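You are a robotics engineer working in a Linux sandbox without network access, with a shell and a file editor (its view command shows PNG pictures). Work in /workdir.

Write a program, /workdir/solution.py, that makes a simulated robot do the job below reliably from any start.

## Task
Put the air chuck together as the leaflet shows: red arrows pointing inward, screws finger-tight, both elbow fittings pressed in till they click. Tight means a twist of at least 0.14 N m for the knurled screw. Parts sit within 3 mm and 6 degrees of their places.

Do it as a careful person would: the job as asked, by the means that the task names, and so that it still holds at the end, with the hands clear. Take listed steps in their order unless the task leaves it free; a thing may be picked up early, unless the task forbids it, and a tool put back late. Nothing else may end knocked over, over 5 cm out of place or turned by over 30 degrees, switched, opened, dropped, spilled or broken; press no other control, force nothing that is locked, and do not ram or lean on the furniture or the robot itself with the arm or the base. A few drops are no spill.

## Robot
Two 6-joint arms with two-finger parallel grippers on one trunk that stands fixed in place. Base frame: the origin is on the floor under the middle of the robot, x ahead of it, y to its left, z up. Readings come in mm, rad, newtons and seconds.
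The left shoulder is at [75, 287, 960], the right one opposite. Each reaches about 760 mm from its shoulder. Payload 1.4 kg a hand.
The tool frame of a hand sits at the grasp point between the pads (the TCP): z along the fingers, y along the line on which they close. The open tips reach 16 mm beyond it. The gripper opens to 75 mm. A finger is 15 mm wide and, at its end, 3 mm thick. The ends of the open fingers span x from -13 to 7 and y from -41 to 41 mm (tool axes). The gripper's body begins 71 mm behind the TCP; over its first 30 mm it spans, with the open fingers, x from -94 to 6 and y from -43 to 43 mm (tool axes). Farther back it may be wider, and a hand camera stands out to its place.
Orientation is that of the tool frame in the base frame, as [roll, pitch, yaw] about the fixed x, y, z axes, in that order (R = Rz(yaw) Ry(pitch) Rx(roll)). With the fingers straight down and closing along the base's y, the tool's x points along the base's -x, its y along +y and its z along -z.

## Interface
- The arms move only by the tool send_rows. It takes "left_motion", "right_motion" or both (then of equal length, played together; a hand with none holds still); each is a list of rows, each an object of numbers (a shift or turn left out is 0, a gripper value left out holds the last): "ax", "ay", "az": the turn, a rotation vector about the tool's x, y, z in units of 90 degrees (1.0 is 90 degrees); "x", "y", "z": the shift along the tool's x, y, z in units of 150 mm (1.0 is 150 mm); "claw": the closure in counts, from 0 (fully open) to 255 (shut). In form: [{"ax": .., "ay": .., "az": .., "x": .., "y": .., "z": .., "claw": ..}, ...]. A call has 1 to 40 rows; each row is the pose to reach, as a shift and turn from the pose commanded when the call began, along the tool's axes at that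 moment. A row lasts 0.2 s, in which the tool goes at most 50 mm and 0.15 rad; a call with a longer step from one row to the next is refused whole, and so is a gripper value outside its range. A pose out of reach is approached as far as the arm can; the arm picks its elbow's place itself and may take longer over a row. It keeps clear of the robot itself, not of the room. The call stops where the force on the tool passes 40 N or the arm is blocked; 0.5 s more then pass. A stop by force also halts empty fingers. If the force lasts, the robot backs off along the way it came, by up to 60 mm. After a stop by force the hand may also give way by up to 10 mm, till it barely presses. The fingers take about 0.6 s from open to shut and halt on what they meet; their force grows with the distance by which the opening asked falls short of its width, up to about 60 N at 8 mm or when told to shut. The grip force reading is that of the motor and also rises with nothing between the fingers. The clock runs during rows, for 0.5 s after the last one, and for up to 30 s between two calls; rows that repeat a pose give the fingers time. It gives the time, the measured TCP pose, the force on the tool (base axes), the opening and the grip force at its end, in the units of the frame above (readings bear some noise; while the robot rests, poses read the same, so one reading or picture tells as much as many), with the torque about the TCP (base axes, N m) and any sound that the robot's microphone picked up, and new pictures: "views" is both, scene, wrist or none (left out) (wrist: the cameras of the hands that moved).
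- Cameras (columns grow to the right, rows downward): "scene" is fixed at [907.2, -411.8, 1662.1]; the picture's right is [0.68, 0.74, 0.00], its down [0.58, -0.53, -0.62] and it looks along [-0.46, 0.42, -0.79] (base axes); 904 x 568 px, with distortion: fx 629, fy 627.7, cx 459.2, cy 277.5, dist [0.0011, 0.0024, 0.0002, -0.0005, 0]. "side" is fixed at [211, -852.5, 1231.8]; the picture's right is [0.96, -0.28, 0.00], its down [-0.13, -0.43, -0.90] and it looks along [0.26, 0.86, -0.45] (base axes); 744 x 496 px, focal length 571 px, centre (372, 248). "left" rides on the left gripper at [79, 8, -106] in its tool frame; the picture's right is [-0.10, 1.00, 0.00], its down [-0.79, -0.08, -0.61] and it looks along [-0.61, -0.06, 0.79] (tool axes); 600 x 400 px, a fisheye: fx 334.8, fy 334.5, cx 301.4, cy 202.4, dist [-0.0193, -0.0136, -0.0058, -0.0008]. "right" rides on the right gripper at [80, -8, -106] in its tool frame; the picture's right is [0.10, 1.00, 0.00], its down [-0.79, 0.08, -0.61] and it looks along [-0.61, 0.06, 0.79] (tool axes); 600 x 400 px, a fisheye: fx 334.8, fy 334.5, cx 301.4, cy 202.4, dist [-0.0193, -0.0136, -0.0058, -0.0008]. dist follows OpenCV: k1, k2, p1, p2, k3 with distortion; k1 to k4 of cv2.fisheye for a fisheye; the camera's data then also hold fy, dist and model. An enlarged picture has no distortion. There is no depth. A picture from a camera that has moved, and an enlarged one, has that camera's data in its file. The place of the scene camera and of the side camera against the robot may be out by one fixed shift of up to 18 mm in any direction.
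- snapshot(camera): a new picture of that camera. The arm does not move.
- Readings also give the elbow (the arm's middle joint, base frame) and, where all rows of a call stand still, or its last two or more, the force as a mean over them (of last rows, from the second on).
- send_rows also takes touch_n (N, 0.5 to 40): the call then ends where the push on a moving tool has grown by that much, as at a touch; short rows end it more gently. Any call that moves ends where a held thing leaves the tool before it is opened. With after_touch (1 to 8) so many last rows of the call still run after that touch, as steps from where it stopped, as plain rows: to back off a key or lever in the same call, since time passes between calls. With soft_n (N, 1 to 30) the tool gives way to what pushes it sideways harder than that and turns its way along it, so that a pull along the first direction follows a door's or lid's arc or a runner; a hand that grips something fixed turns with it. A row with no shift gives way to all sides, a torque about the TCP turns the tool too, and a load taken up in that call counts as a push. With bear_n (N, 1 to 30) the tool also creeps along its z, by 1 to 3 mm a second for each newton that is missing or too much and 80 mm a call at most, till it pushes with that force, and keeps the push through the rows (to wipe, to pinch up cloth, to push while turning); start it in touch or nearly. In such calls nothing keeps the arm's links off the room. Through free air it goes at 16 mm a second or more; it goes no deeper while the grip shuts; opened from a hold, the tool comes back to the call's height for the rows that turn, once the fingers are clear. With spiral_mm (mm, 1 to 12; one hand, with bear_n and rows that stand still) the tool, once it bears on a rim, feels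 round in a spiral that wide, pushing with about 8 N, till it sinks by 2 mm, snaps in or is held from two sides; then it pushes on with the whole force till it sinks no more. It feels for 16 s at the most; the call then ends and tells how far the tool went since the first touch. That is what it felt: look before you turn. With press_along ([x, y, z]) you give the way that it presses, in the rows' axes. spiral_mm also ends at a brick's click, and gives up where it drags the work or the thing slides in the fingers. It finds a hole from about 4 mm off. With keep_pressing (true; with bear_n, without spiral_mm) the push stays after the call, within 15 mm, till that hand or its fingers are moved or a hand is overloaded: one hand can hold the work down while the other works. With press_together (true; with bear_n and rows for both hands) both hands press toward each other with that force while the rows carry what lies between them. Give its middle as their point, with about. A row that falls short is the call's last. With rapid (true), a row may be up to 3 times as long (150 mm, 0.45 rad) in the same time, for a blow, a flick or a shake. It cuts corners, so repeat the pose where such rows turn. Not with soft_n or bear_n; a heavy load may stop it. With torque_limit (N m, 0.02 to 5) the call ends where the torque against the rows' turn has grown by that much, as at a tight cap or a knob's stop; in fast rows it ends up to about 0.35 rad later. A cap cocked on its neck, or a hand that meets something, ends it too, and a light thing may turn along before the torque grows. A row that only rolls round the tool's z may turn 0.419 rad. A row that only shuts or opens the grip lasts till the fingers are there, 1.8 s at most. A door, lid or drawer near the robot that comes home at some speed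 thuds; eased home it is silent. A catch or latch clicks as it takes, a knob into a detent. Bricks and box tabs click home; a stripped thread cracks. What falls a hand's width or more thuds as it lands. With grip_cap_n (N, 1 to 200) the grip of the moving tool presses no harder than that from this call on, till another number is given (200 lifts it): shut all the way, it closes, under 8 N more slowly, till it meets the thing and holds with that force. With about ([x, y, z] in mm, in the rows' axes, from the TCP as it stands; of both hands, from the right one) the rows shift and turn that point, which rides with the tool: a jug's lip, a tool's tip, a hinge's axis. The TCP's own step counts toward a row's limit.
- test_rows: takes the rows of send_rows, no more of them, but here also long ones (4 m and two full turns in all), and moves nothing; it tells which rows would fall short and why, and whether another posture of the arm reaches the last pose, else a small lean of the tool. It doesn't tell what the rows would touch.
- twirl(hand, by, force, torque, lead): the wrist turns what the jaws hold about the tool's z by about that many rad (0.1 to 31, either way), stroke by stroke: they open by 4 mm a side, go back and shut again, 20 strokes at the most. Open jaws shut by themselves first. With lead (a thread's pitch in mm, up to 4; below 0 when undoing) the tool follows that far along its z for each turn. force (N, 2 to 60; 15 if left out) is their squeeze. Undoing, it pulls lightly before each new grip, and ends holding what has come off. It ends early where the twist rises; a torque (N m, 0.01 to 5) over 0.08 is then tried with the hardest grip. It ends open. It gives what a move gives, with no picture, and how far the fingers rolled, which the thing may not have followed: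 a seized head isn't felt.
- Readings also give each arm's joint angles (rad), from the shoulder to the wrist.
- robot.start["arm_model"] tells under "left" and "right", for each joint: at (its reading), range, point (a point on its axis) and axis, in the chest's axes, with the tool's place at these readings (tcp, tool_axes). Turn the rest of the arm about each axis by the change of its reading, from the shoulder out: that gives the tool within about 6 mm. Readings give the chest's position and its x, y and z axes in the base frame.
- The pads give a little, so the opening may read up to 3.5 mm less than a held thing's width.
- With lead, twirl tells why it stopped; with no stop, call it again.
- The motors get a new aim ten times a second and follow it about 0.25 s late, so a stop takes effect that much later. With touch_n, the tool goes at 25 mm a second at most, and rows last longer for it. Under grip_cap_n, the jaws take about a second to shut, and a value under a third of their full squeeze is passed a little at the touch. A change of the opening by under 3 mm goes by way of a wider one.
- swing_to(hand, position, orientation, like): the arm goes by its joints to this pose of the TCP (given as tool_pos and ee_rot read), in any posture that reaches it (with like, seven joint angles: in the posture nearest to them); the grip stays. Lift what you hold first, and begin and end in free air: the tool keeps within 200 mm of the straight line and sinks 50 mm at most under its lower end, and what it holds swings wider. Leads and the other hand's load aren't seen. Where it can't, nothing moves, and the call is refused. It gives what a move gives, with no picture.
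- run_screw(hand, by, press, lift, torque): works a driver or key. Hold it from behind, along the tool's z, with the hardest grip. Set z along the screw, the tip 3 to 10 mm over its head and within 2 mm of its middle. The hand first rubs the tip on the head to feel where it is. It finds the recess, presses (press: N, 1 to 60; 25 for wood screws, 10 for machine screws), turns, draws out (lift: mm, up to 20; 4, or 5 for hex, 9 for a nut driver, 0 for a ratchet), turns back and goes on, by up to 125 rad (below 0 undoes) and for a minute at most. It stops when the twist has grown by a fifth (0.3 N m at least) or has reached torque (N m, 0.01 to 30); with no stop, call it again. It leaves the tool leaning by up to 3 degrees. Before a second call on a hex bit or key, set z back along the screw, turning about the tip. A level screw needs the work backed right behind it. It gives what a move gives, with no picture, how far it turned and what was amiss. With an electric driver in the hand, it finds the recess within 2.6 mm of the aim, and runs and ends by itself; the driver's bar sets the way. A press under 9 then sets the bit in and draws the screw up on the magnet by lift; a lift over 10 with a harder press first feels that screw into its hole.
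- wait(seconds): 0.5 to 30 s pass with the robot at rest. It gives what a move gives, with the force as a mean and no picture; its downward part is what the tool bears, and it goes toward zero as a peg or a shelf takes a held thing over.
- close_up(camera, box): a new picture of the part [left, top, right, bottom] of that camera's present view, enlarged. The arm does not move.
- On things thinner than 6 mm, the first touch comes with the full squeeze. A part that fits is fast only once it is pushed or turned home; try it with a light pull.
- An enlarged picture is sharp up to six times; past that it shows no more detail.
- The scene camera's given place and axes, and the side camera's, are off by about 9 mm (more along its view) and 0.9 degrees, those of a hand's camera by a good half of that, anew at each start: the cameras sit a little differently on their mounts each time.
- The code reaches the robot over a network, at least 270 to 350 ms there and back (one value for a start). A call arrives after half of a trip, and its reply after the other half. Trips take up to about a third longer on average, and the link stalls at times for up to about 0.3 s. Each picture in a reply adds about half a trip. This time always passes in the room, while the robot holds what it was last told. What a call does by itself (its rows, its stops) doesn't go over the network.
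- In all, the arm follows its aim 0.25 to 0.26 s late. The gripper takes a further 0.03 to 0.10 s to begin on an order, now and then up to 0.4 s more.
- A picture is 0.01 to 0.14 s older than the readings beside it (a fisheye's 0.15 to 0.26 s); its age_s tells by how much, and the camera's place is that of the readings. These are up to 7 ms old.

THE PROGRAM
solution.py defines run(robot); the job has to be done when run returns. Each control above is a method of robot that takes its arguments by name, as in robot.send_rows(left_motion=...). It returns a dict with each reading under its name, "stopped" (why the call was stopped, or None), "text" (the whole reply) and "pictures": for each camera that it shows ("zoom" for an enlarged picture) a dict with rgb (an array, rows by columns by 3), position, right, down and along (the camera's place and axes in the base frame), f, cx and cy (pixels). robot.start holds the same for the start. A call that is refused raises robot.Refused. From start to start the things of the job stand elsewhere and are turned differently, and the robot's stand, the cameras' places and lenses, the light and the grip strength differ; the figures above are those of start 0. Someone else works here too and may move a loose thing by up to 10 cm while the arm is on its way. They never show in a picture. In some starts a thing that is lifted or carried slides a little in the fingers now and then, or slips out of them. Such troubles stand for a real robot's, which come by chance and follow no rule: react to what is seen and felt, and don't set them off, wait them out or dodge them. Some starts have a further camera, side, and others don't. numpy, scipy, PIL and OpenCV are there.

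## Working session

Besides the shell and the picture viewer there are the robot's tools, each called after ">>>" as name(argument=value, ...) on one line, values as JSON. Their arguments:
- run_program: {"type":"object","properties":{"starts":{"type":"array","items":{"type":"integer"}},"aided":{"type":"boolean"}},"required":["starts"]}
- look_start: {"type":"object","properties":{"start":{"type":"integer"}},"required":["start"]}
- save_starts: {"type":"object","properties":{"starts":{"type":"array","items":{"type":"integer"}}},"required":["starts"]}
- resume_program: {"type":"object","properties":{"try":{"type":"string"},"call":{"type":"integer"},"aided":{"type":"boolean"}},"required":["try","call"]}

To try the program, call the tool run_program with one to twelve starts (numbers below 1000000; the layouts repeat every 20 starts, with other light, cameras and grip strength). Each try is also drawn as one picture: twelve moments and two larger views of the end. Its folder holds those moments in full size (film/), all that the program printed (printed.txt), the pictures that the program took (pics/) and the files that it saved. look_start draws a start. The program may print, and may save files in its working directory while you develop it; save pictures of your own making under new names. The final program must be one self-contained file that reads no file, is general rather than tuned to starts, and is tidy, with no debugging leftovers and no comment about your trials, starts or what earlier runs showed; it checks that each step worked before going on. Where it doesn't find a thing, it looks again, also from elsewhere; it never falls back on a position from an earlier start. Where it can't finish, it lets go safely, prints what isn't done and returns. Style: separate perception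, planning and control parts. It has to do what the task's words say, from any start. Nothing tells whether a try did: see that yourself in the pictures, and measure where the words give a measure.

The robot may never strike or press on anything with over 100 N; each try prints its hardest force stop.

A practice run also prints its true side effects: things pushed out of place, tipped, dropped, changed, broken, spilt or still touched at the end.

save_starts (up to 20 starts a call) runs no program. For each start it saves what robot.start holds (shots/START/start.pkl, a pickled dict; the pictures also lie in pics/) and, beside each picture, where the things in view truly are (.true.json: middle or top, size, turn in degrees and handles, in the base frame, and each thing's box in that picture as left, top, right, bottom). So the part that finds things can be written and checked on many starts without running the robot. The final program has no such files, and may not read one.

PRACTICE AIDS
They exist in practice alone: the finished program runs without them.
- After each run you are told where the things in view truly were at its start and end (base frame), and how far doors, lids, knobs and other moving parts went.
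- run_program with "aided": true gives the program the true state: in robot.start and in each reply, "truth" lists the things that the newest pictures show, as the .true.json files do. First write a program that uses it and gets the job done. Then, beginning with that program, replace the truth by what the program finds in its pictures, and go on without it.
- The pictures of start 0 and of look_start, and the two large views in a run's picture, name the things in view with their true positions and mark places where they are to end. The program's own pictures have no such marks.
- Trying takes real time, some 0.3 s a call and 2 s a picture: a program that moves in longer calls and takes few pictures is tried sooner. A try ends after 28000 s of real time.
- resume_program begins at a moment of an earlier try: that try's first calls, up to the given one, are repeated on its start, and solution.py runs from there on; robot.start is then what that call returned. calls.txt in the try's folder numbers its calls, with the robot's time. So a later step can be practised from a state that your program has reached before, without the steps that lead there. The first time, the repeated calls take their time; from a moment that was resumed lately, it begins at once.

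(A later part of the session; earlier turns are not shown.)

```bash
cd /workdir; ls; wc -l src/*.py; cat dev/ed.py; wc dev/e2.py
```

```text
dev
pics
runs
shots
solution.py
src
src_023
start0
    88 src/a_base.py
   178 src/b_arm.py
   228 src/c_track.py
   406 src/d_shapes.py
   174 src/e_kinds.py
   210 src/e_plan.py
   286 src/f_hand.py
   193 src/g_cell.py
   231 src/h_handle.py
    80 src/h_screw.py
   101 src/i_job.py
  2175 total
def sub(f,*pairs):
    s=open('/workdir/src/'+f).read()
    for a,b in zip(pairs[::2],pairs[1::2]):
        assert s.count(a)==1,(f,a,s.count(a))
        s=s.replace(a,b)
    open('/workdir/src/'+f,'w').write(s)
def cut(f,a,b,new):
    s=open('/workdir/src/'+f).read();i=s.index(a);j=s.index(b,i+1) if b else len(s);open('/workdir/src/'+f,'w').write(s[:i]+new+s[j:])
  462  3215 26433 dev/e2.py
```

```bash
cd /workdir; cat dev/e2.py
```

```text
from ed import *
sub('d_shapes.py','''    cue = staticmethod(redness)
''','''    cue = staticmethod(redness)
    rough = 0.3
''','''        for r in (76.5, 71.7):
            for z in (0, 6):''','''        for r in (76.1, 70.9):
            for z in (0.5, 5.5):''','brick(np.abs(np.hypot(x, y) - 74.1) - 2.4, z, 0, 6)','brick(np.abs(np.hypot(x, y) - 73.5) - 2.5, z, 0.5, 5.5)')
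sub('e_kinds.py','Hold((-4, 74 * a, 1.2), 0, 4.8, FINGER_CORNER, 5.8, (0, 0.4 * a, 0))','Hold((-3, 73.5 * a, 1), 0, 5, FINGER_CORNER, 6, (0, 0.3 * a, 0))',
'''    is lowered that far short of its seat and then pushed that way against a wall.
''','''    is lowered that far short of its seat and then pushed that way against a wall. A hold that is unsure is avoided.
''','short=0.0, snug=(0, 0, 0)):','short=0.0, snug=(0, 0, 0), unsure=False):',
"self.tip, self.short, self.snug = tip, short, np.array(snug, float)","self.tip, self.short, self.snug, self.unsure = tip, short, np.array(snug, float), unsure",
'Hold((-5.75, 0, 12), h, 25.5)','Hold((-5.75, 0, 12), h, 25.5, unsure=True)',
'''def scan(view, kind, rest, spots, others=(), keep=6):
    """Likely poses of a kind that lies like the pose rest, shifted to one of the spots and turned about the upright."""
    shape, upright = kind.shape, tilt_of(rest) < 10
    step, tile, turn = (4.0, 120, 20) if kind.big else (1.5, 48, 12)
    scale = view.scale(spots.mean(0))
    gate = kind.colour(cv2.blur(view.rgb, (3, 3)).astype(np.float32)) | (not upright and kind in (SLIDE, BLOCK))
    gate = cv2.dilate(gate.astype(np.uint8), np.ones((2 * int(scale * step) + 3,) * 2))
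''','''def spots_in(kind, x0, x1, y0, y1, z):
    """A level grid of rows and columns that is fine enough to find a kind of part on it."""
    xs, ys = np.arange(x0, x1, kind.grain), np.arange(y0, y1, kind.grain)
    return (level_grid(xs, ys) + UP * z).reshape(len(ys), len(xs), 3)


def scan(view, kind, rest, spots, others=(), keep=6, alone=False):
    """Likely poses of a kind that lies like the pose rest, shifted to one of the spots and turned about the upright.

    With alone, only patches of its colour that are not much larger than itself are tried.
    """
    shape, upright, spots = kind.shape, tilt_of(rest) < 10, spots.reshape(-1, 3)
    step, tile, turn = (kind.grain, 120, 20) if kind.big else (kind.grain, 48, 12)
    scale = view.scale(spots.mean(0))
    shiny = not upright and kind in (SLIDE, BLOCK)
    gate = (kind.colour(cv2.blur(view.rgb, (3, 3)).astype(np.float32)) | shiny).astype(np.uint8)
    if alone:
        _, labels, stats, _ = cv2.connectedComponentsWithStats(gate)
        gate[(stats[:, 2:4].max(1) > 70 * scale)[labels]] = 0
    gate = cv2.dilate(gate, np.ones((2 * int(scale * step) + 3,) * 2))
''',
'''    def likenesses(self):''','''    @property
    def grain(self):
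        return 4.0 if self.big else 1.5

    def likenesses(self):''',
'''def refine(view''','''def fit_part(views, kind, T, prior, reach, others):
    """Fits a part's edges; a slide's fit counts for less where its arrow would show but no red does."""
    fit = fit_shape(views, kind.shape, T, prior, reach, others)
    arrow = apply(fit.T, kind.marks + UP * 0.2)
    for view in views if kind is SLIDE else ():
        faces = unit(view.camera[:3, 3] - arrow[0]) @ fit.T[:3, 2] > 0.25
        if faces and in_sight(view, arrow, [*view.blockers, *others])[0]:
            red = is_red(sample(view.rgb, view.project(arrow)[None]).astype(np.float32)).any()
            fit.share += (0.05 if red else -0.3) / len(views)
    return fit


def refine(view''',
'''    fits = [fit_shape(view, kind.shape, S, prior_about(S, pose(S[:3, 3]), [6, 6, height], [lean, lean, 8 if turns else 0.01]),
                      4 if kind.big else 2, others) for S in starts]''','''    doubt = [6, 6, height], [lean, lean, 8 if turns else 0.01]
    fits = [fit_part([view], kind, S, prior_about(S, pose(S[:3, 3]), *doubt), 4 if kind.big else 2, others) for S in starts]''',
'fits.append(fit_shape(view, kind.shape, S, prior_about','fits.append(fit_part([view], kind, S, prior_about',
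"        self.handed = self.astray = False\n","        self.handed = self.astray = self.fast = False\n",
'''    """One part and where it was last seen; it is handed once a hand has put it down, and astray if it got there otherwise."""''',
'''    """One part and where it was last seen.

    It is handed if a hand has put it there, astray if it has fallen there, and fast if it can no longer be lifted.
    """''')
sub('e_plan.py','self.cost = 0.7 + 0.4 * np.sin(tilt * DEG) ** 2','self.cost = 0.7 + 0.4 * np.sin(tilt * DEG) ** 2 + hold.unsure',
'balls_gap(balls, other_arm) > 36','balls_gap(balls, other_arm) > ARM_GAP + 2',
'def distances(','ARM_GAP = 24.0\n\n\ndef distances(',
'other_eye=None, shunned=()):','other_eye, shunned, ranges):','for distance in (210, 260, 320):','for distance in ranges:')
sub('g_cell.py','self.loose, self.fitted = [], []','self.loose, self.fitted, self.missing = [], [], []',
'def travel(self, hand, T, width=None, but=None):','def travel(self, hand, T, width=None, first=True):',
'solids = self.solids(but) + [level_solid(self.level(TRAY))]','solids = self.solids() + [level_solid(self.level(TRAY))]',
'''        if min(gaps) < min(gaps[0] - 3, 10) and not hand.other.load:
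            self.park(hand.other)''','''        if first and not hand.other.load and (min(gaps) < min(gaps[0] - 3, ARM_GAP) or gaps[-1] < ARM_GAP):
            self.park(hand.other, first=False)''',
'''    def park(self, hand):
        self.travel(hand, self.lookout(hand), 75)
''','''    def park(self, hand, first=True):
        if norm(hand.T[:3, 3] - self.lookout(hand)[:3, 3]) > 25 or hand.width < 70:
            self.travel(hand, self.lookout(hand), 75, first)
''',
'if fit.share > 0.5 and fit.count > 60:','if fit.share > 0.5 and fit.count * fit.share > 28:',
'across=None, shunned=()):','across=None, shunned=(), ranges=(210, 260, 320)):',
'''        tool = plan_look(watcher.model, shape, T, solids, watcher.other.balls, across, shunned)
''','''        centres, radii = watcher.other.balls
        swept = np.vstack([centres + UP * z for z in (-15, 15, 45)]), np.tile(radii, 3)
        tool = plan_look(watcher.model, shape, T, solids, swept, across, shunned, ranges)
''')
cut('g_cell.py','    # ---- finding loose parts',None,'''
# ======================================================================================
# Finding the loose parts, as they are laid out or wherever they have got to
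# ======================================================================================


class Finder:
    STATIONS = [(330, 300, 12), (380, 220, 20), (360, 380, 8)]

    def __init__(self, cell):
        self.cell = cell

    def is_new(self, kind, fit):
        """Whether a fit is good, and not that of a thing which is known already."""
        known = [thing.solid for thing in self.cell.fitted + self.cell.loose]
        core = apply(fit.T, kind.marks if kind.big else [kind.shape.middle])
        return fit.share > (0.45 if kind.big else 0.62) and fit.count > 40 and (kind.big or clearance(core, known) > 1)

    def laid_out(self, view, kind, area):
        """Fits of a kind that stands as it is laid out, within area (x0, x1, y0, y1)."""
        support = [level_solid(self.cell.level(TRAY if kind is SCREW else kind.level) - 1)]
        spots = spots_in(kind, *area, self.cell.level(kind.level))
        poses = scan(view, kind, np.eye(4), spots, support, 3 if kind.big else 8, alone=not kind.big)
        return sorted((refine(view, kind, T, support) for T in poses), key=lambda fit: -fit.share)

    def survey(self, hand, kinds, station=STATIONS[0]):
        """Looks over one half of the bench and notes the parts of these kinds that stand there as laid out."""
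        cell, sign = self.cell, hand.linkage.sign
        cell.travel(hand, cell.lookout(hand, *station), 75)
        across = sorted((90 * sign, 540 * sign))
        view = cell.view(hand, [(x, y, cell.level(TRAY)) for x in (320, 740) for y in across])
        for kind in kinds:
            cell.loose = [t for t in cell.loose if t.kind is not kind or t.T[1, 3] * sign < 0 or t.handed or t.astray]
            for fit in self.laid_out(view, kind, (320, 740 if kind.big else 530, *across)):
                if self.is_new(kind, fit) and clearance(apply(fit.T, kind.marks), cell.solids()) > 4:
                    cell.loose.append(Thing(kind, fit.T, fit.share))
        say('survey', *[(t.kind.name, round(t.share, 2), *t.T[:3, 3].round().tolist(), round(float(yaw_of(t.T)))) for t in cell.loose])  #DBG
        shot('survey', view, [t.solid for t in cell.loose])  #DBG

    def resting_spots(self, kind, area):
        """A grid over the area at the height where a part would come to rest: on the chuck, or about on the bench."""
        cell = self.cell
        spots = spots_in(kind, *area, 0)
        chuck = [(BODY, cell.body)] + [thing.solid for thing in cell.fitted if thing.kind in (PISTON, COVER)]
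        heights = np.full(spots.shape[:2], cell.level(Body.BENCH + 9))
        for z in map(cell.level, (Body.FLOOR, Body.MANIFOLD, -23, Body.NOTCH, 0, 10)):
            heights[distances(spots.reshape(-1, 3) + UP * (z - 1), chuck).reshape(heights.shape) < 0] = z
        size = 2 * int((kind.shape.radius if kind.big else 7) / kind.grain) + 3
        heights = cv2.morphologyEx(heights, cv2.MORPH_CLOSE, cv2.getStructuringElement(cv2.MORPH_ELLIPSE, (size, size)))
        return (spots + UP * heights[..., None]).reshape(-1, 3)

    def candidates(self, view, kind, area):
        """Fits of a part that may lie anyhow within the area, the best first."""
        cell, spots = self.cell, self.resting_spots(kind, area)
        spots = spots[distances(spots + UP * 6, [thing.solid for thing in cell.loose]) > 0]
        poses = [T for rest in kind.rests for T in scan(view, kind, rest, spots, keep=3)]
        fits = [refine(view, kind, T, cell.solids(), 3, height=8, lean=3) for T in poses]
        fits = sorted((fit for fit in fits if fit.count > 40), key=lambda fit: -fit.share)
        fits = [refine_askew(view, kind, fit, cell.solids()) for fit in fits[:4]] + self.laid_out(view, kind, area)[:4]
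        return sorted((fit for fit in fits if self.is_new(kind, fit)), key=lambda fit: -fit.share)

    def confirm(self, hand, kind, fit):
        """Looks at a find from another side; returns the thing if it shows there too."""
        cell, eye = self.cell, hand.camera[:3, 3]
        thing = Thing(kind, fit.T)
        thing.doubt, thing.astray = np.eye(3) * 100, True
        thing.update(fit, eye)
        cell.watch(hand, kind.shape, thing.T, eye)
        view = cell.view(hand, ring_of_points(thing.middle, kind.shape.radius + 18, (-12, 12)))
        others = cell.solids() + [level_solid(thing.ground - 1)] * (kind is SCREW)
        starts = [shifted(thing.T, unit(eye - thing.middle) * d) for d in range(-12, 13, 4)]
        fit = max((refine(view, kind, T, others, 2, 0, 4, 4) for T in starts), key=lambda f: f.share)
        say(' confirm %.2f' % fit.share, fit.count, apply(fit.T, kind.shape.middle), fit.T[:3, 2], 'moved', apply(fit.T, kind.shape.middle) - thing.middle)  #DBG
        shot('confirm', view, [(kind.shape, fit.T)], others)  #DBG
        thing.update(fit, view.camera[:3, 3])
        return thing if self.is_new(kind, fit) else None

    def seek(self, kind, centre, spans=(70, 120, 120, 170)):
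        """Looks for a part round a point, from a new place for each span; returns whether it is found."""
        cell, eyes = self.cell, []
        hand = cell.left if centre[1] > 0 else cell.right
        target = self.resting_spots(BLOCK, (centre[0], centre[0] + 1, centre[1], centre[1] + 1))[0]
        for span in spans:
            try:
                cell.park(hand.other)
                cell.watch(hand, BLOCK.shape, pose(target), None, eyes, (290, 350))
                eyes.append(hand.camera[:3, 3])
                view = cell.view(hand, ring_of_points(target, span + kind.shape.radius))
                fits = self.candidates(view, kind, np.repeat(centre[:2], 2) + [-span, span, -span, span])
                say('seek', kind.name, centre, span, *['%.2f %s %s' % (f.share, apply(f.T, kind.shape.middle).round(), f.T[:3, 2]) for f in fits[:3]])  #DBG
                shot('seek', view, [(kind.shape, f.T) for f in fits[:3]], cell.solids()); VIEWS[-1].update(kind=kind.name, at=centre, span=span, state=snap_state(cell))  #DBG
                thing = self.confirm(hand, kind, fits[0]) if fits else None
            except NotSeen:
                thing = None
            if thing:
                cell.loose.append(thing)
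                return True
            hand = hand.other if abs(centre[1]) < 160 else hand
        return False

    def trace(self, thing):
        """Finds a thing again that is no longer where it was."""
        cell, count = self.cell, len(self.cell.loose)
        if not (thing.handed or thing.astray):
            hand = cell.left if thing.T[1, 3] > 0 else cell.right
            self.survey(hand, [thing.kind])
        if len(cell.loose) <= count:
            self.seek(thing.kind, thing.middle)

    def find(self, kind):
        """The loose parts of a kind; if none is known, the whole bench is searched."""
        cell = self.cell

        def known():
            return [thing for thing in cell.loose if thing.kind is kind]

        for station in self.STATIONS:
            for hand in cell.hands:
                if not known():
                    self.survey(hand, [kind], station)
        for y in (0, 200, -200, 400, -400):
            for x in (cell.body[0, 3], 380, 700):
                if not known():
                    self.seek(kind, np.array([x, y, 0]), (110,))
        if not known():
            raise Hopeless(f'no loose {kind.name} is found')
        return known()
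''')
cut('e_kinds.py','def refine_askew(','    for lean in','''def refine_askew(view, kind, fit, others):
    """A better fit, if there is one, of a thing that may lean on something."""
''')
sub('f_hand.py','''class Stopped(''','''class Hopeless(Failure):
    """A step cannot work, however often it is tried."""


class Stopped(''')
sub('h_handle.py','fit = refine(view, thing.kind, thing.T, others, span, 10 if span > 4 else 0, 3)','fit = refine(view, thing.kind, thing.T, others, span, 10 if span > 4 else 0, 3, 2 if thing.astray else 0.7)',
'''            self.cell.loose.remove(thing)
            raise Failure(f'the {thing.kind.name} is not where it was')''','''            self.cell.miss(thing)
            raise Failure(f'the {thing.kind.name} is not where it was')''',
'''        hand.set_jaws(0, kind.squeeze)
        say(' gripped', hand.width)  #DBG
        cell.loose.remove(thing)
        if abs(hand.width + 1 - hold.width) > 3.5:
            hand.set_jaws(opening)
            hand.rise(40)
            raise Failure(f'the {kind.name} is not in the fingers')
        seen = inv(hand.T) @ thing.T
        tip = apply(seen, hold.point)
        square = turned(inv(grip), [0, rotvec(seen @ grip)[1], 0], FINGERTIP)
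        hand.load = Thing(kind, shifted(square, (tip - FINGERTIP) * [1, 0, 1]))
        hand.rise(32)
        weigh(hand)  #DBG
''','''        hand.set_jaws(0, kind.squeeze)
        say(' gripped', hand.width)  #DBG
        if not hold.spans(hand.width):
            thing.astray = True
            cell.miss(thing)
            raise Failure(f'the {kind.name} is not in the fingers')
        cell.loose.remove(thing)
        seen = inv(hand.T) @ thing.T
        square = turned(inv(grip), [0, rotvec(seen @ grip)[1], 0], hold.tip)
        hand.load = Thing(kind, shifted(square, (apply(seen, hold.point) - hold.tip) * [1, 0, 1]))
        hand.rise(32)
''',
'''        hand.press(hand.load.middle, 1.2, shift=-3 * UP)
''','''        hand.press(hand.load.middle, 1.2, 0.8 * bool(hand.load.kind.proud), (T - hand.carried)[:3, 3] * UP)
''',
'''            off = (goal - hand.carried)[:3, 3]
            say(' bedded', apply(inv(goal), hand.carried[:3, 3]), rotvec(inv(goal) @ hand.carried) / DEG)  #DBG
            if off[2] > -1.5 and (norm(off[:2]) < 1.2 or hand.load.kind is not SLIDE):
                break
        return off[2] > -2
''','''            say(' bedded', apply(inv(goal), hand.carried[:3, 3]), rotvec(inv(goal) @ hand.carried) / DEG)  #DBG
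            if hand.carried[2, 3] < goal[2, 3] + 1.5:
                break
        return hand.carried[2, 3] < goal[2, 3] + 2

    def snug(self, hand, goal, way):
        """Pushes a bedded part along a level way, against the wall that lies just beyond the pose goal."""
        for force in (1.5, 2.5, 4.0):
            missing = max((goal - hand.carried)[:3, 3] @ way, 0)
            hand.press(hand.load.T[:3, 3], 0.7, shift=way * (missing + 2.5), aside=way * force)
            say(' snug', apply(inv(goal), hand.carried[:3, 3]), rotvec(inv(goal) @ hand.carried) / DEG)  #DBG
            if (goal - hand.carried)[:3, 3] @ way < 0:
                return

    def stop_short(self, hand, seat, hold):
        """The pose in which the part is let go: with its far side in the seat, and the fingers just over the chuck."""
        if not hold.short:
            return seat
        short = hold.short + hold.point[2] - apply(inv(hand.load.T), hold.tip)[2]
        far = apply(seat, -hold.point * [1, 1, 0])
        return turned(seat, np.cross(unit(seat[:3, 3] - far), UP) * max(short, 0) / (2 * norm(hold.point[:2])), far)
''',
'''        for force in (12, 15, 19):''','''        for force in (12, 15, 19, 24):''')
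cut('h_handle.py','    def insert(','    def click_in(','''    def insert(self, hand, seat, hold):
        """Sets the carried part into its seat, as far as the fingers let it go without force."""
        cell, kind, snug = self.cell, hand.load.kind, seat[:3, :3] @ hold.snug
        rim = cell.level(0) if kind is SPRING else seat[2, 3] + kind.depth
        over = shifted(self.stop_short(hand, seat, hold), UP * (rim - seat[2, 3] + 16) - snug)
        cell.travel(hand, over @ inv(hand.load.T))
        cell.watch(hand.other, kind.shape, hand.carried, hand.camera[:3, 3])
        for _ in range(4):
            self.measure(hand)
            goal = self.stop_short(hand, seat, hold)
            mouth = shifted(goal, UP * kind.depth - snug)
            self.approach(hand, mouth)
            if kind is SPRING:
                cell.register(hand, apply(hand.carried, (0, 0, 45)), 70)
            else:
                self.measure(hand)
            self.trim(hand, mouth)
            self.land(hand, mouth[2, 3] - 1.5)
            say(' landed', apply(inv(mouth), hand.carried[:3, 3]), rotvec(inv(goal) @ hand.carried) / DEG)  #DBG
            done = self.enter(hand, mouth) and self.bed(hand, shifted(goal, UP * kind.proud))
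            if done and snug.any():
                self.snug(hand, goal, unit(snug))
            hand.relax()
            if done:
                return
            hand.rise(over[2, 3] - hand.carried[2, 3])
        raise Failure(f'the {kind.name} does not go in')

''')
cut('h_handle.py','    def inspect(',None,'''    def withdraw(self, hand):
        """Brings a hand up and out of trouble, with the part that it holds."""
        if hand.adrift:
            hand.anchor()
        if hand.shut and not hand.load:
            hand.set_jaws(hand.width + 9)
        lowest = min(apply(hand.T, FINGERTIP)[2], hand.carried[2, 3] if hand.load else np.inf)
        if lowest < self.cell.level(35):
            hand.rise(min(self.cell.level(40) - lowest, 70))

    def inspect(self, hand, thing):
        """Measures a thing at its seat from two sides; if it is out of place, then as it lies."""
        cell, kind = self.cell, thing.kind
        views, others = cell.sights(hand, thing), cell.solids(thing)
        starts = [shifted(thing.T, UP * z) for z in np.arange(0, kind.depth + 2, 2.5)]
        if kind is SLIDE:
            starts += [thing.T @ flat(x, 0, 0, yaw) for x in (0, -4, -8) for yaw in (0, 180)]
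        fit = max((fit_part(views, kind, T, spread(2, 3), 2.5, others) for T in starts), key=lambda f: f.share)
        say(' INSPECT', kind.name, len(views), 'share %.2f' % fit.share, fit.count, untwist(inv(thing.T) @ fit.T) * [1, 1, 1, 57, 57, 57])  #DBG
        for view in views:  #DBG
            shot('inspect', view, [(kind.shape, fit.T), view.chuck], others[1:])  #DBG
        if fit.share < 0.55:
            cell.miss(thing)
            raise Failure(f'the {kind.name} is not seen at its seat')
        return fit.T
''')
sub('e_kinds.py','''np.array(snug, float), unsure
''','''np.array(snug, float), unsure

    def spans(self, opening):
        """Whether shut fingers with this opening have the part between them."""
        return abs(opening + 1 - self.width) < 3.5
''')
sub('g_cell.py','''    # ---- travelling
''','''    def miss(self, thing):
        self.loose.remove(thing)
        self.missing.append(thing)

    # ---- travelling
''','''            if len(views) == 2:
                break
        return views''','''            if len(views) == 2:
                break
        if not views:
            raise NotSeen(f'the {thing.kind.name} cannot be looked at')
        return views''')
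open('../src/i_job.py','w').write('''

# ======================================================================================
# The job
# ======================================================================================

# The leaflet's steps, in stages of parts that stay in sight together: each with its seat in the chuck body's frame.
STAGES = [[(SPRING, flat(*at, -49)) for at in Body.POCKETS],
          [(PISTON, flat(0, 0, -29))],
          [(SLIDE, flat(0, 0, 0, yaw) @ flat(41.3, 0, -12.7)) for yaw in (90, -90)] + [(RING, flat(0, 0, Body.STEP))],
          [(COVER, flat(0, 0, 0))],
          [(SCREW, flat(*at, -7)) for at in Body.SCREW_HOLES],
          [(BLOCK, flat(0, 0, 0, yaw) @ flat(42, 0, 5)) for yaw in (0, 90, -90, 180)]
          + [(ELBOW, flat(*at, Body.MANIFOLD)) for at in Body.PORTS]]


class Seat:
    """The place of one part in the chuck, and the thing that has been fitted there."""

    def __init__(self, cell, kind, place):
        self.cell, self.kind, self.place, self.thing = cell, kind, place, None

    @property
    def T(self):
        return self.cell.body @ self.place

    def holds(self, T, slack=1.0):
        """Whether a part in the pose T is in this seat; a screw need only stand in its hole."""
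        off, turn = self.kind.misfit(T, self.T)
        if self.kind is SCREW:
            off[2] -= np.clip(off[2], 0, self.kind.proud)
        return norm(off) < 2.2 * slack and turn < 4.8 * slack


class Job:
    def __init__(self, cell):
        self.cell, self.finder, self.handler = cell, Finder(cell), Handler(cell)
        self.stages = [[Seat(cell, *seat) for seat in stage] for stage in STAGES]
        self.hand, self.move, self.setbacks = cell.left, None, []

    def spots(self, thing):
        """Places on the bench before the chuck where a part can be put down to be gripped anew."""
        cell, kind = self.cell, thing.kind
        bench = cell.level(Body.BENCH)
        solids = cell.solids(thing) + [level_solid(bench), (Slab(999, 110), pose((0, 0, cell.level(TRAY))))]
        poses = [flat(0, 0, 0, yaw) for yaw in range(0, kind.period or 1, 15) if not (kind.big or kind.proud)]
        if thing.tumbled:
            poses += [flat(0, 0, 0, yaw) @ T for T in kind.tumbles for yaw in range(0, 360, 30)]
        return [Place(kind, shifted(T, [cell.body[0, 3] - 185, 0, bench]), solids, 30) for T in poses]

    def plan(self, thing, seat):
        """The next move that takes a thing toward a seat. Grips that have gone wrong on the way are avoided."""
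        cell, kind = self.cell, thing.kind
        grips = all_grips(cell.models, kind, range(-44, 225, 6) if thing.tumbled else range(-20 * thing.astray, 57, 4))
        for grip in grips:
            grip.cost += 0.5 * sum(grip.resembles(other) for other in self.setbacks)
        near = cell.solids(thing) + [level_solid(thing.ground)]
        goal = Place(kind, seat.T, cell.solids(thing), kind.depth + (55 if kind is SPRING else 14), seat=True)
        trays = Slab(*[kind.shape.radius + 12] * 2), pose((*thing.middle[:2], cell.level(TRAY)))
        for solids in [near + [trays]] * thing.astray + [near]:
            for most in (0, 1, 2, 3)[not thing.handed or thing.tumbled:]:
                move = plan_route(grips, Place(kind, thing.T, solids, 30), goal, self.spots(thing), most)
                if move:
                    g = move.grip; say('PLAN', kind.name, g.side, move.last, 'tilt %.0f hd %.0f %.0f' % (g.tilt, heading_of(move.start.T @ g.T), heading_of(move.end.T @ g.T)), g.hold.point, g.hold.width, 'spare %.1f %.1f' % (move.start.spare, move.end.spare), 'up', move.start.T[:3, 2].round(1), move.end.T[:3, 2].round(1))  #DBG
                    return move
        if thing.astray and len(self.setbacks) < 3:
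            self.setbacks.append(None)
            cell.miss(thing)
            raise Failure(f'no grip takes the {kind.name} as it is seen')
        raise Hopeless(f'no grip takes the {kind.name} to its seat')

    def deliver(self):
        """Ends the present move; returns the part if it has been let go in its seat."""
        hand, move, handler, kind = self.hand, self.move, self.handler, self.hand.load.kind
        if not move.last:
            handler.set_down(hand, move.end.T, move.end.spare)
            return None
        handler.insert(hand, move.end.T, move.grip.hold)
        if kind is ELBOW:
            handler.click_in(hand)
        thing = Thing(kind, move.end.T)
        thing.handed, thing.fast = True, kind is ELBOW
        handler.let_go(hand, thing, move.end.spare, kind.depth + (50 if kind is SPRING else 25))
        return thing

    def secure(self, thing, seat):
        """Checks a part that should be in its seat, and runs it down if it is a screw."""
        cell = self.cell
        thing.T = seat.T if seat.holds(thing.T, 2) else thing.T
        T = self.handler.inspect(self.hand, thing)
        if not seat.holds(T, 2.5 if thing.fast else 1):
            if thing.fast:
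                raise Hopeless(f'the {thing.kind.name} is fast, but not in its place')
            thing.T, thing.astray, thing.doubtful = T, True, False
            return
        cell.loose.remove(thing)
        cell.fitted.append(thing)
        seat.thing = thing
''')
```

```bash
cd /workdir; cp -r src src_pre_e2; cd dev; python e2.py && cd .. && cat src/a_base.py src/b_arm.py
```

```text
import cv2
import numpy as np
from scipy.spatial.transform import Rotation

# ======================================================================================
# Geometry helpers. Lengths are in mm; a pose is a 4 x 4 matrix.
# ======================================================================================

UP = np.array([0.0, 0.0, 1.0])
DEG = np.pi / 180


def pose(p=(0, 0, 0), R=None):
    T = np.eye(4)
    T[:3, 3] = p
    if R is not None:
        T[:3, :3] = R
    return T


def rot(v):
    return cv2.Rodrigues(np.asarray(v, float))[0]


def rotvec(R):
    return Rotation.from_matrix(R[:3, :3]).as_rotvec()


def yawed(degrees):
    return rot(UP * degrees * DEG)


def flat(x, y, z, yaw=0.0):
    return pose((x, y, z), yawed(yaw))


def yaw_of(T):
    return np.arctan2(T[1, 0] - T[0, 1], T[0, 0] + T[1, 1]) / DEG


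def tilt_of(T):
    return np.arccos(np.clip(T[2, 2], -1, 1)) / DEG


def wrap(degrees, period=360.0):
    return (degrees + period / 2) % period - period / 2


def inv(T):
    return pose(-T[:3, :3].T @ T[:3, 3], T[:3, :3].T)


def apply(T, P):
    return np.asarray(P, float) @ T[:3, :3].T + T[:3, 3]


def twist(d):
    """The pose of a shift d[:3] and a turn d[3:]."""
    return pose(d[:3], rot(d[3:]))


def untwist(T):
    return np.r_[T[:3, 3], rotvec(T)]


def shifted(T, d):
    return pose(T[:3, 3] + d, T[:3, :3])


def turned(T, v, about):
    """T turned by the rotation vector v about a point, both in the base frame."""
    R = rot(v)
    return pose(about - R @ about, R) @ T


def norm(v):
    return float(np.linalg.norm(v))


def unit(v):
    return np.asarray(v, float) / max(norm(v), 1e-9)


def spread(shift, turn):
    """Information matrix of a pose with these standard deviations (mm, degrees)."""
    s = np.r_[np.broadcast_to(shift, 3), np.broadcast_to(turn, 3) * DEG]
    return np.diag(1 / s ** 2)


# ======================================================================================
# The robot's own geometry, and its calibration from pictures of the chuck body
# ======================================================================================

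UPPER_ARM, FOREARM, FOREARM_BEND, WRIST_LINK = 264.0, np.hypot(60, 245), np.arctan2(60, 245), 74.0
WRIST_IN_TOOL = np.array([-44.0, 0.0, -166.3])
FINGERTIP = np.array([3.0, 0.0, 16.0])
FINGER_CORNER = np.array([7.0, 0.0, 16.0])
# The elbow stays well bent: near the straight, the joints' friction reads as a great force on the tool.
JOINT_LOW = np.array([-2.5, -1.4, 0.57, -1.50, 0.15, -2.02])
ELBOW_RESERVE = np.array([0, 0, 0.09, 0, 0, 0])
JOINT_HIGH = np.array([2.5, 2.0, 2.90, 1.50, 2.98, 2.02])


def tool_turn(heading, tilt):
    """Fingers down, leaning by tilt so that they point toward heading; they close on the level."""
    return yawed(heading) @ rot([0, -tilt * DEG, 0]) @ np.diag([-1.0, 1.0, -1.0])


def heading_of(T):
    return np.arctan2(-T[0, 1], T[1, 1]) / DEG


class Linkage:
    """Nominal kinematics of one arm."""

    def __init__(self, side):
        g = self.sign = 1.0 if side == 'left' else -1.0
        self.points = np.array([[60, 0, 920], [80, 0, 960], [80, 0, 1224], [20, 0, 1469], [20, 0, 1543],
                                [20, 0, 1543]]) + [0, 300 * g, 0]
        self.axes = np.array([[0, 0, -g], [0, 1, 0], [0, 1, 0], [0, 1, 0], [-g, 0, 0], [0, 1, 0]])
        R = np.array([[1, 0, 0], [0, 0, -g], [0, g, 0]])
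        self.tool = pose(self.points[5] - R @ WRIST_IN_TOOL, R)

    def frames(self, q):
        """The tool's pose, and a point and the axis of each joint."""
        R, p, points, axes = np.eye(3), np.zeros(3), [], []
        for point, axis, angle in zip(self.points, self.axes, q):
            points.append(R @ point + p)
            axes.append(R @ axis)
            R = R @ rot(axis * angle)
            p = points[-1] - R @ point
        return pose(p, R) @ self.tool, np.array(points), np.array(axes)

    def forward(self, q):
        return self.frames(q)[0]

    def jacobian(self, q, at):
        _, points, axes = self.frames(q)
        return np.vstack([np.cross(axes, at - points).T, axes.T])

    def inverse(self, T):
        """Joint angles for a tool pose; the arm comes out straight if the pose is too far."""
        g, x, z = self.sign, T[:3, 0], T[:3, 2]
        wrist = apply(T, WRIST_IN_TOOL) - self.points[0] * [1, 1, 0]
        azimuth = np.arctan2(wrist[1], wrist[0])
        out, across = yawed(azimuth / DEG)[:, :2].T
        pitch = np.arctan2(z @ out, z[2]) % (2 * np.pi)
        r = wrist @ out - 20 - WRIST_LINK * np.sin(pitch)
        h = wrist[2] - 960 - WRIST_LINK * np.cos(pitch)
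        bend = np.arccos(np.clip((r * r + h * h - UPPER_ARM ** 2 - FOREARM ** 2) / (2 * UPPER_ARM * FOREARM), -1, 1))
        shoulder = np.arctan2(r, h) - np.arctan2(FOREARM * np.sin(bend), UPPER_ARM + FOREARM * np.cos(bend))
        elbow = bend + FOREARM_BEND
        m = out * np.cos(pitch) - UP * np.sin(pitch)
        return np.array([-g * azimuth, shoulder, elbow, pitch - shoulder - elbow,
                         np.arccos(np.clip(-g * z @ across, -1, 1)), np.arctan2(-g * x @ np.cross(z, m), x @ m)])

    def weight_torques(self, q):
        """Rough torques (N m) of the arm's own weight."""
        T, P, A = self.frames(q)
        centres = np.array([(P[1] + P[2]) / 2, (P[2] + P[3]) / 2, (P[3] + P[4]) / 2, P[4], apply(T, [-44, 0, -90])])
        masses = np.triu(np.tile([1.2, 1.0, 0.5, 0.4, 0.7], (6, 1)), -1)
        levers = masses @ centres - masses.sum(1, keepdims=True) * P
        return np.sum(A * np.cross(levers, -9.81e-3 * UP), axis=1)


def joint_room(q):
    """How far the nearest joint is from its limit (rad); below zero is out of reach."""
    return float(np.min(np.minimum(q - JOINT_LOW - ELBOW_RESERVE, JOINT_HIGH - q)))


class ArmModel:
    """Where the tool and the camera truly are, given what the motors read.

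    The unknowns are, per joint, an offset, a sag under weight and a play, and the camera's seat.
    """

    USUAL = np.r_[np.zeros(6), [0, 0.5, 1, 7, 7, 3], [2.4, 1.2, 0.5, 0.3, 1.6, 0.6], np.zeros(6)] * np.repeat([1e-3, 1], [18, 6])
    SCATTER = np.r_[np.full(6, 0.04), np.array([1, 1, 2, 3, 3, 3, 1.5, 1, 1, 1.5, 1.5, 1.5]) * 1e-3, 4, 4, 8, [0.008] * 3]

    def __init__(self, side, mount):
        self.linkage = Linkage(side)
        self.nominal_mount = mount
        self.values = self.USUAL.copy()

    @property
    def mount(self):
        return self.nominal_mount @ twist(self.values[18:])

    def effects(self, q, strain):
        return np.array([np.ones(6), self.linkage.weight_torques(q), -np.tanh(strain / 0.002)])

    def true_joints(self, q, strain):
        return q + np.sum(self.effects(q, strain) * self.values[:18].reshape(3, 6), axis=0)

    def tool(self, q, strain=np.zeros(6)):
        return self.linkage.forward(self.true_joints(q, strain))

    def room(self, T):
        """How far the tool pose T keeps the joints from their limits."""
        return joint_room(self.linkage.inverse(T) - self.values[:6])

    def joints(self, T, strain=np.zeros(6)):
        """The readings at which the tool truly has the pose T."""
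        q = true = self.linkage.inverse(T)
        q = q - self.values[:6]
        return q + true - self.true_joints(q, strain)


def screws_of(points, axes):
    """Twists about the origin of turns about these lines, as columns."""
    return np.vstack([np.cross(points, axes).T, axes.T])


class Calibration:
    """Least-squares fit of both arms' models and of the chuck body's place to all sightings of it."""

    def __init__(self, models, place):
        self.models, self.sightings, self.seats = models, [], {}
        self.guess = np.r_[place, 0.0]
        self.place = self.guess.copy()

    @property
    def body(self):
        return flat(*self.place[:3], self.place[3] / DEG)

    def add(self, side, q, strain, camera_in_body, info):
        self.sightings.append((side, q, strain, camera_in_body, np.linalg.inv(info + spread(30, 10))))
        for _ in range(4 if len(self.sightings) < 12 else 1):
            self.improve()

    def add_seat(self, side, camera_in_tool, info):
        """Takes in a sighting of the hand's own fingers."""
        covariance = np.linalg.inv(info + spread(30, 10)) + np.linalg.inv(spread(0.2, 0.7))
        self.seats[side] = camera_in_tool, np.linalg.inv(covariance)
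        for _ in range(2):
            self.improve()

    def improve(self):
        sides = list(self.models)
        scatter = np.r_[ArmModel.SCATTER, ArmModel.SCATTER, 60, 60, 2, 0.2]
        off = np.concatenate([self.models[s].values - ArmModel.USUAL for s in sides] + [self.place - self.guess])
        H, pull, to_body = np.diag(scatter ** -2.0), -off / scatter ** 2, inv(self.body)
        for side, q, strain, seen, covariance in self.sightings:
            model, first = self.models[side], 24 * sides.index(side)
            T, P, A = model.linkage.frames(model.true_joints(q, strain))
            camera = to_body @ T @ model.mount
            joints = screws_of(apply(to_body, P), A @ to_body[:3, :3].T)
            J = np.zeros((6, 52))
            J[:, first:first + 18] = np.tile(joints, 3) * model.effects(q, strain).ravel()
            J[:3, first + 18:first + 21] = camera[:3, :3]
            J[:, first + 21:first + 24] = screws_of(camera[:3, 3], camera[:3, :3].T)
            J[:3, 48:51], J[5, 51] = -to_body[:3, :3], -1
            error = untwist(seen @ inv(camera))
            W = np.linalg.inv(4 * covariance + 1e-6 * joints @ joints.T + np.linalg.inv(spread(0.2, 0.05)))
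            W = W / (1 + error @ W @ error / 40) if len(self.sightings) > 10 else W
            H += J.T @ W @ J
            pull += J.T @ W @ error
        for side, (seen, W) in self.seats.items():
            mount, first = self.models[side].mount, 24 * sides.index(side) + 18
            J = np.c_[np.r_[mount[:3, :3], np.zeros((3, 3))], screws_of(mount[:3, 3], mount[:3, :3].T)]
            H[first:first + 6, first:first + 6] += J.T @ W @ J
            pull[first:first + 6] += J.T @ W @ untwist(seen @ inv(mount))
        step = np.linalg.solve(H, pull)
        for k, side in enumerate(sides):
            self.models[side].values += step[24 * k:24 * k + 24]
        self.place += step[48:]
```

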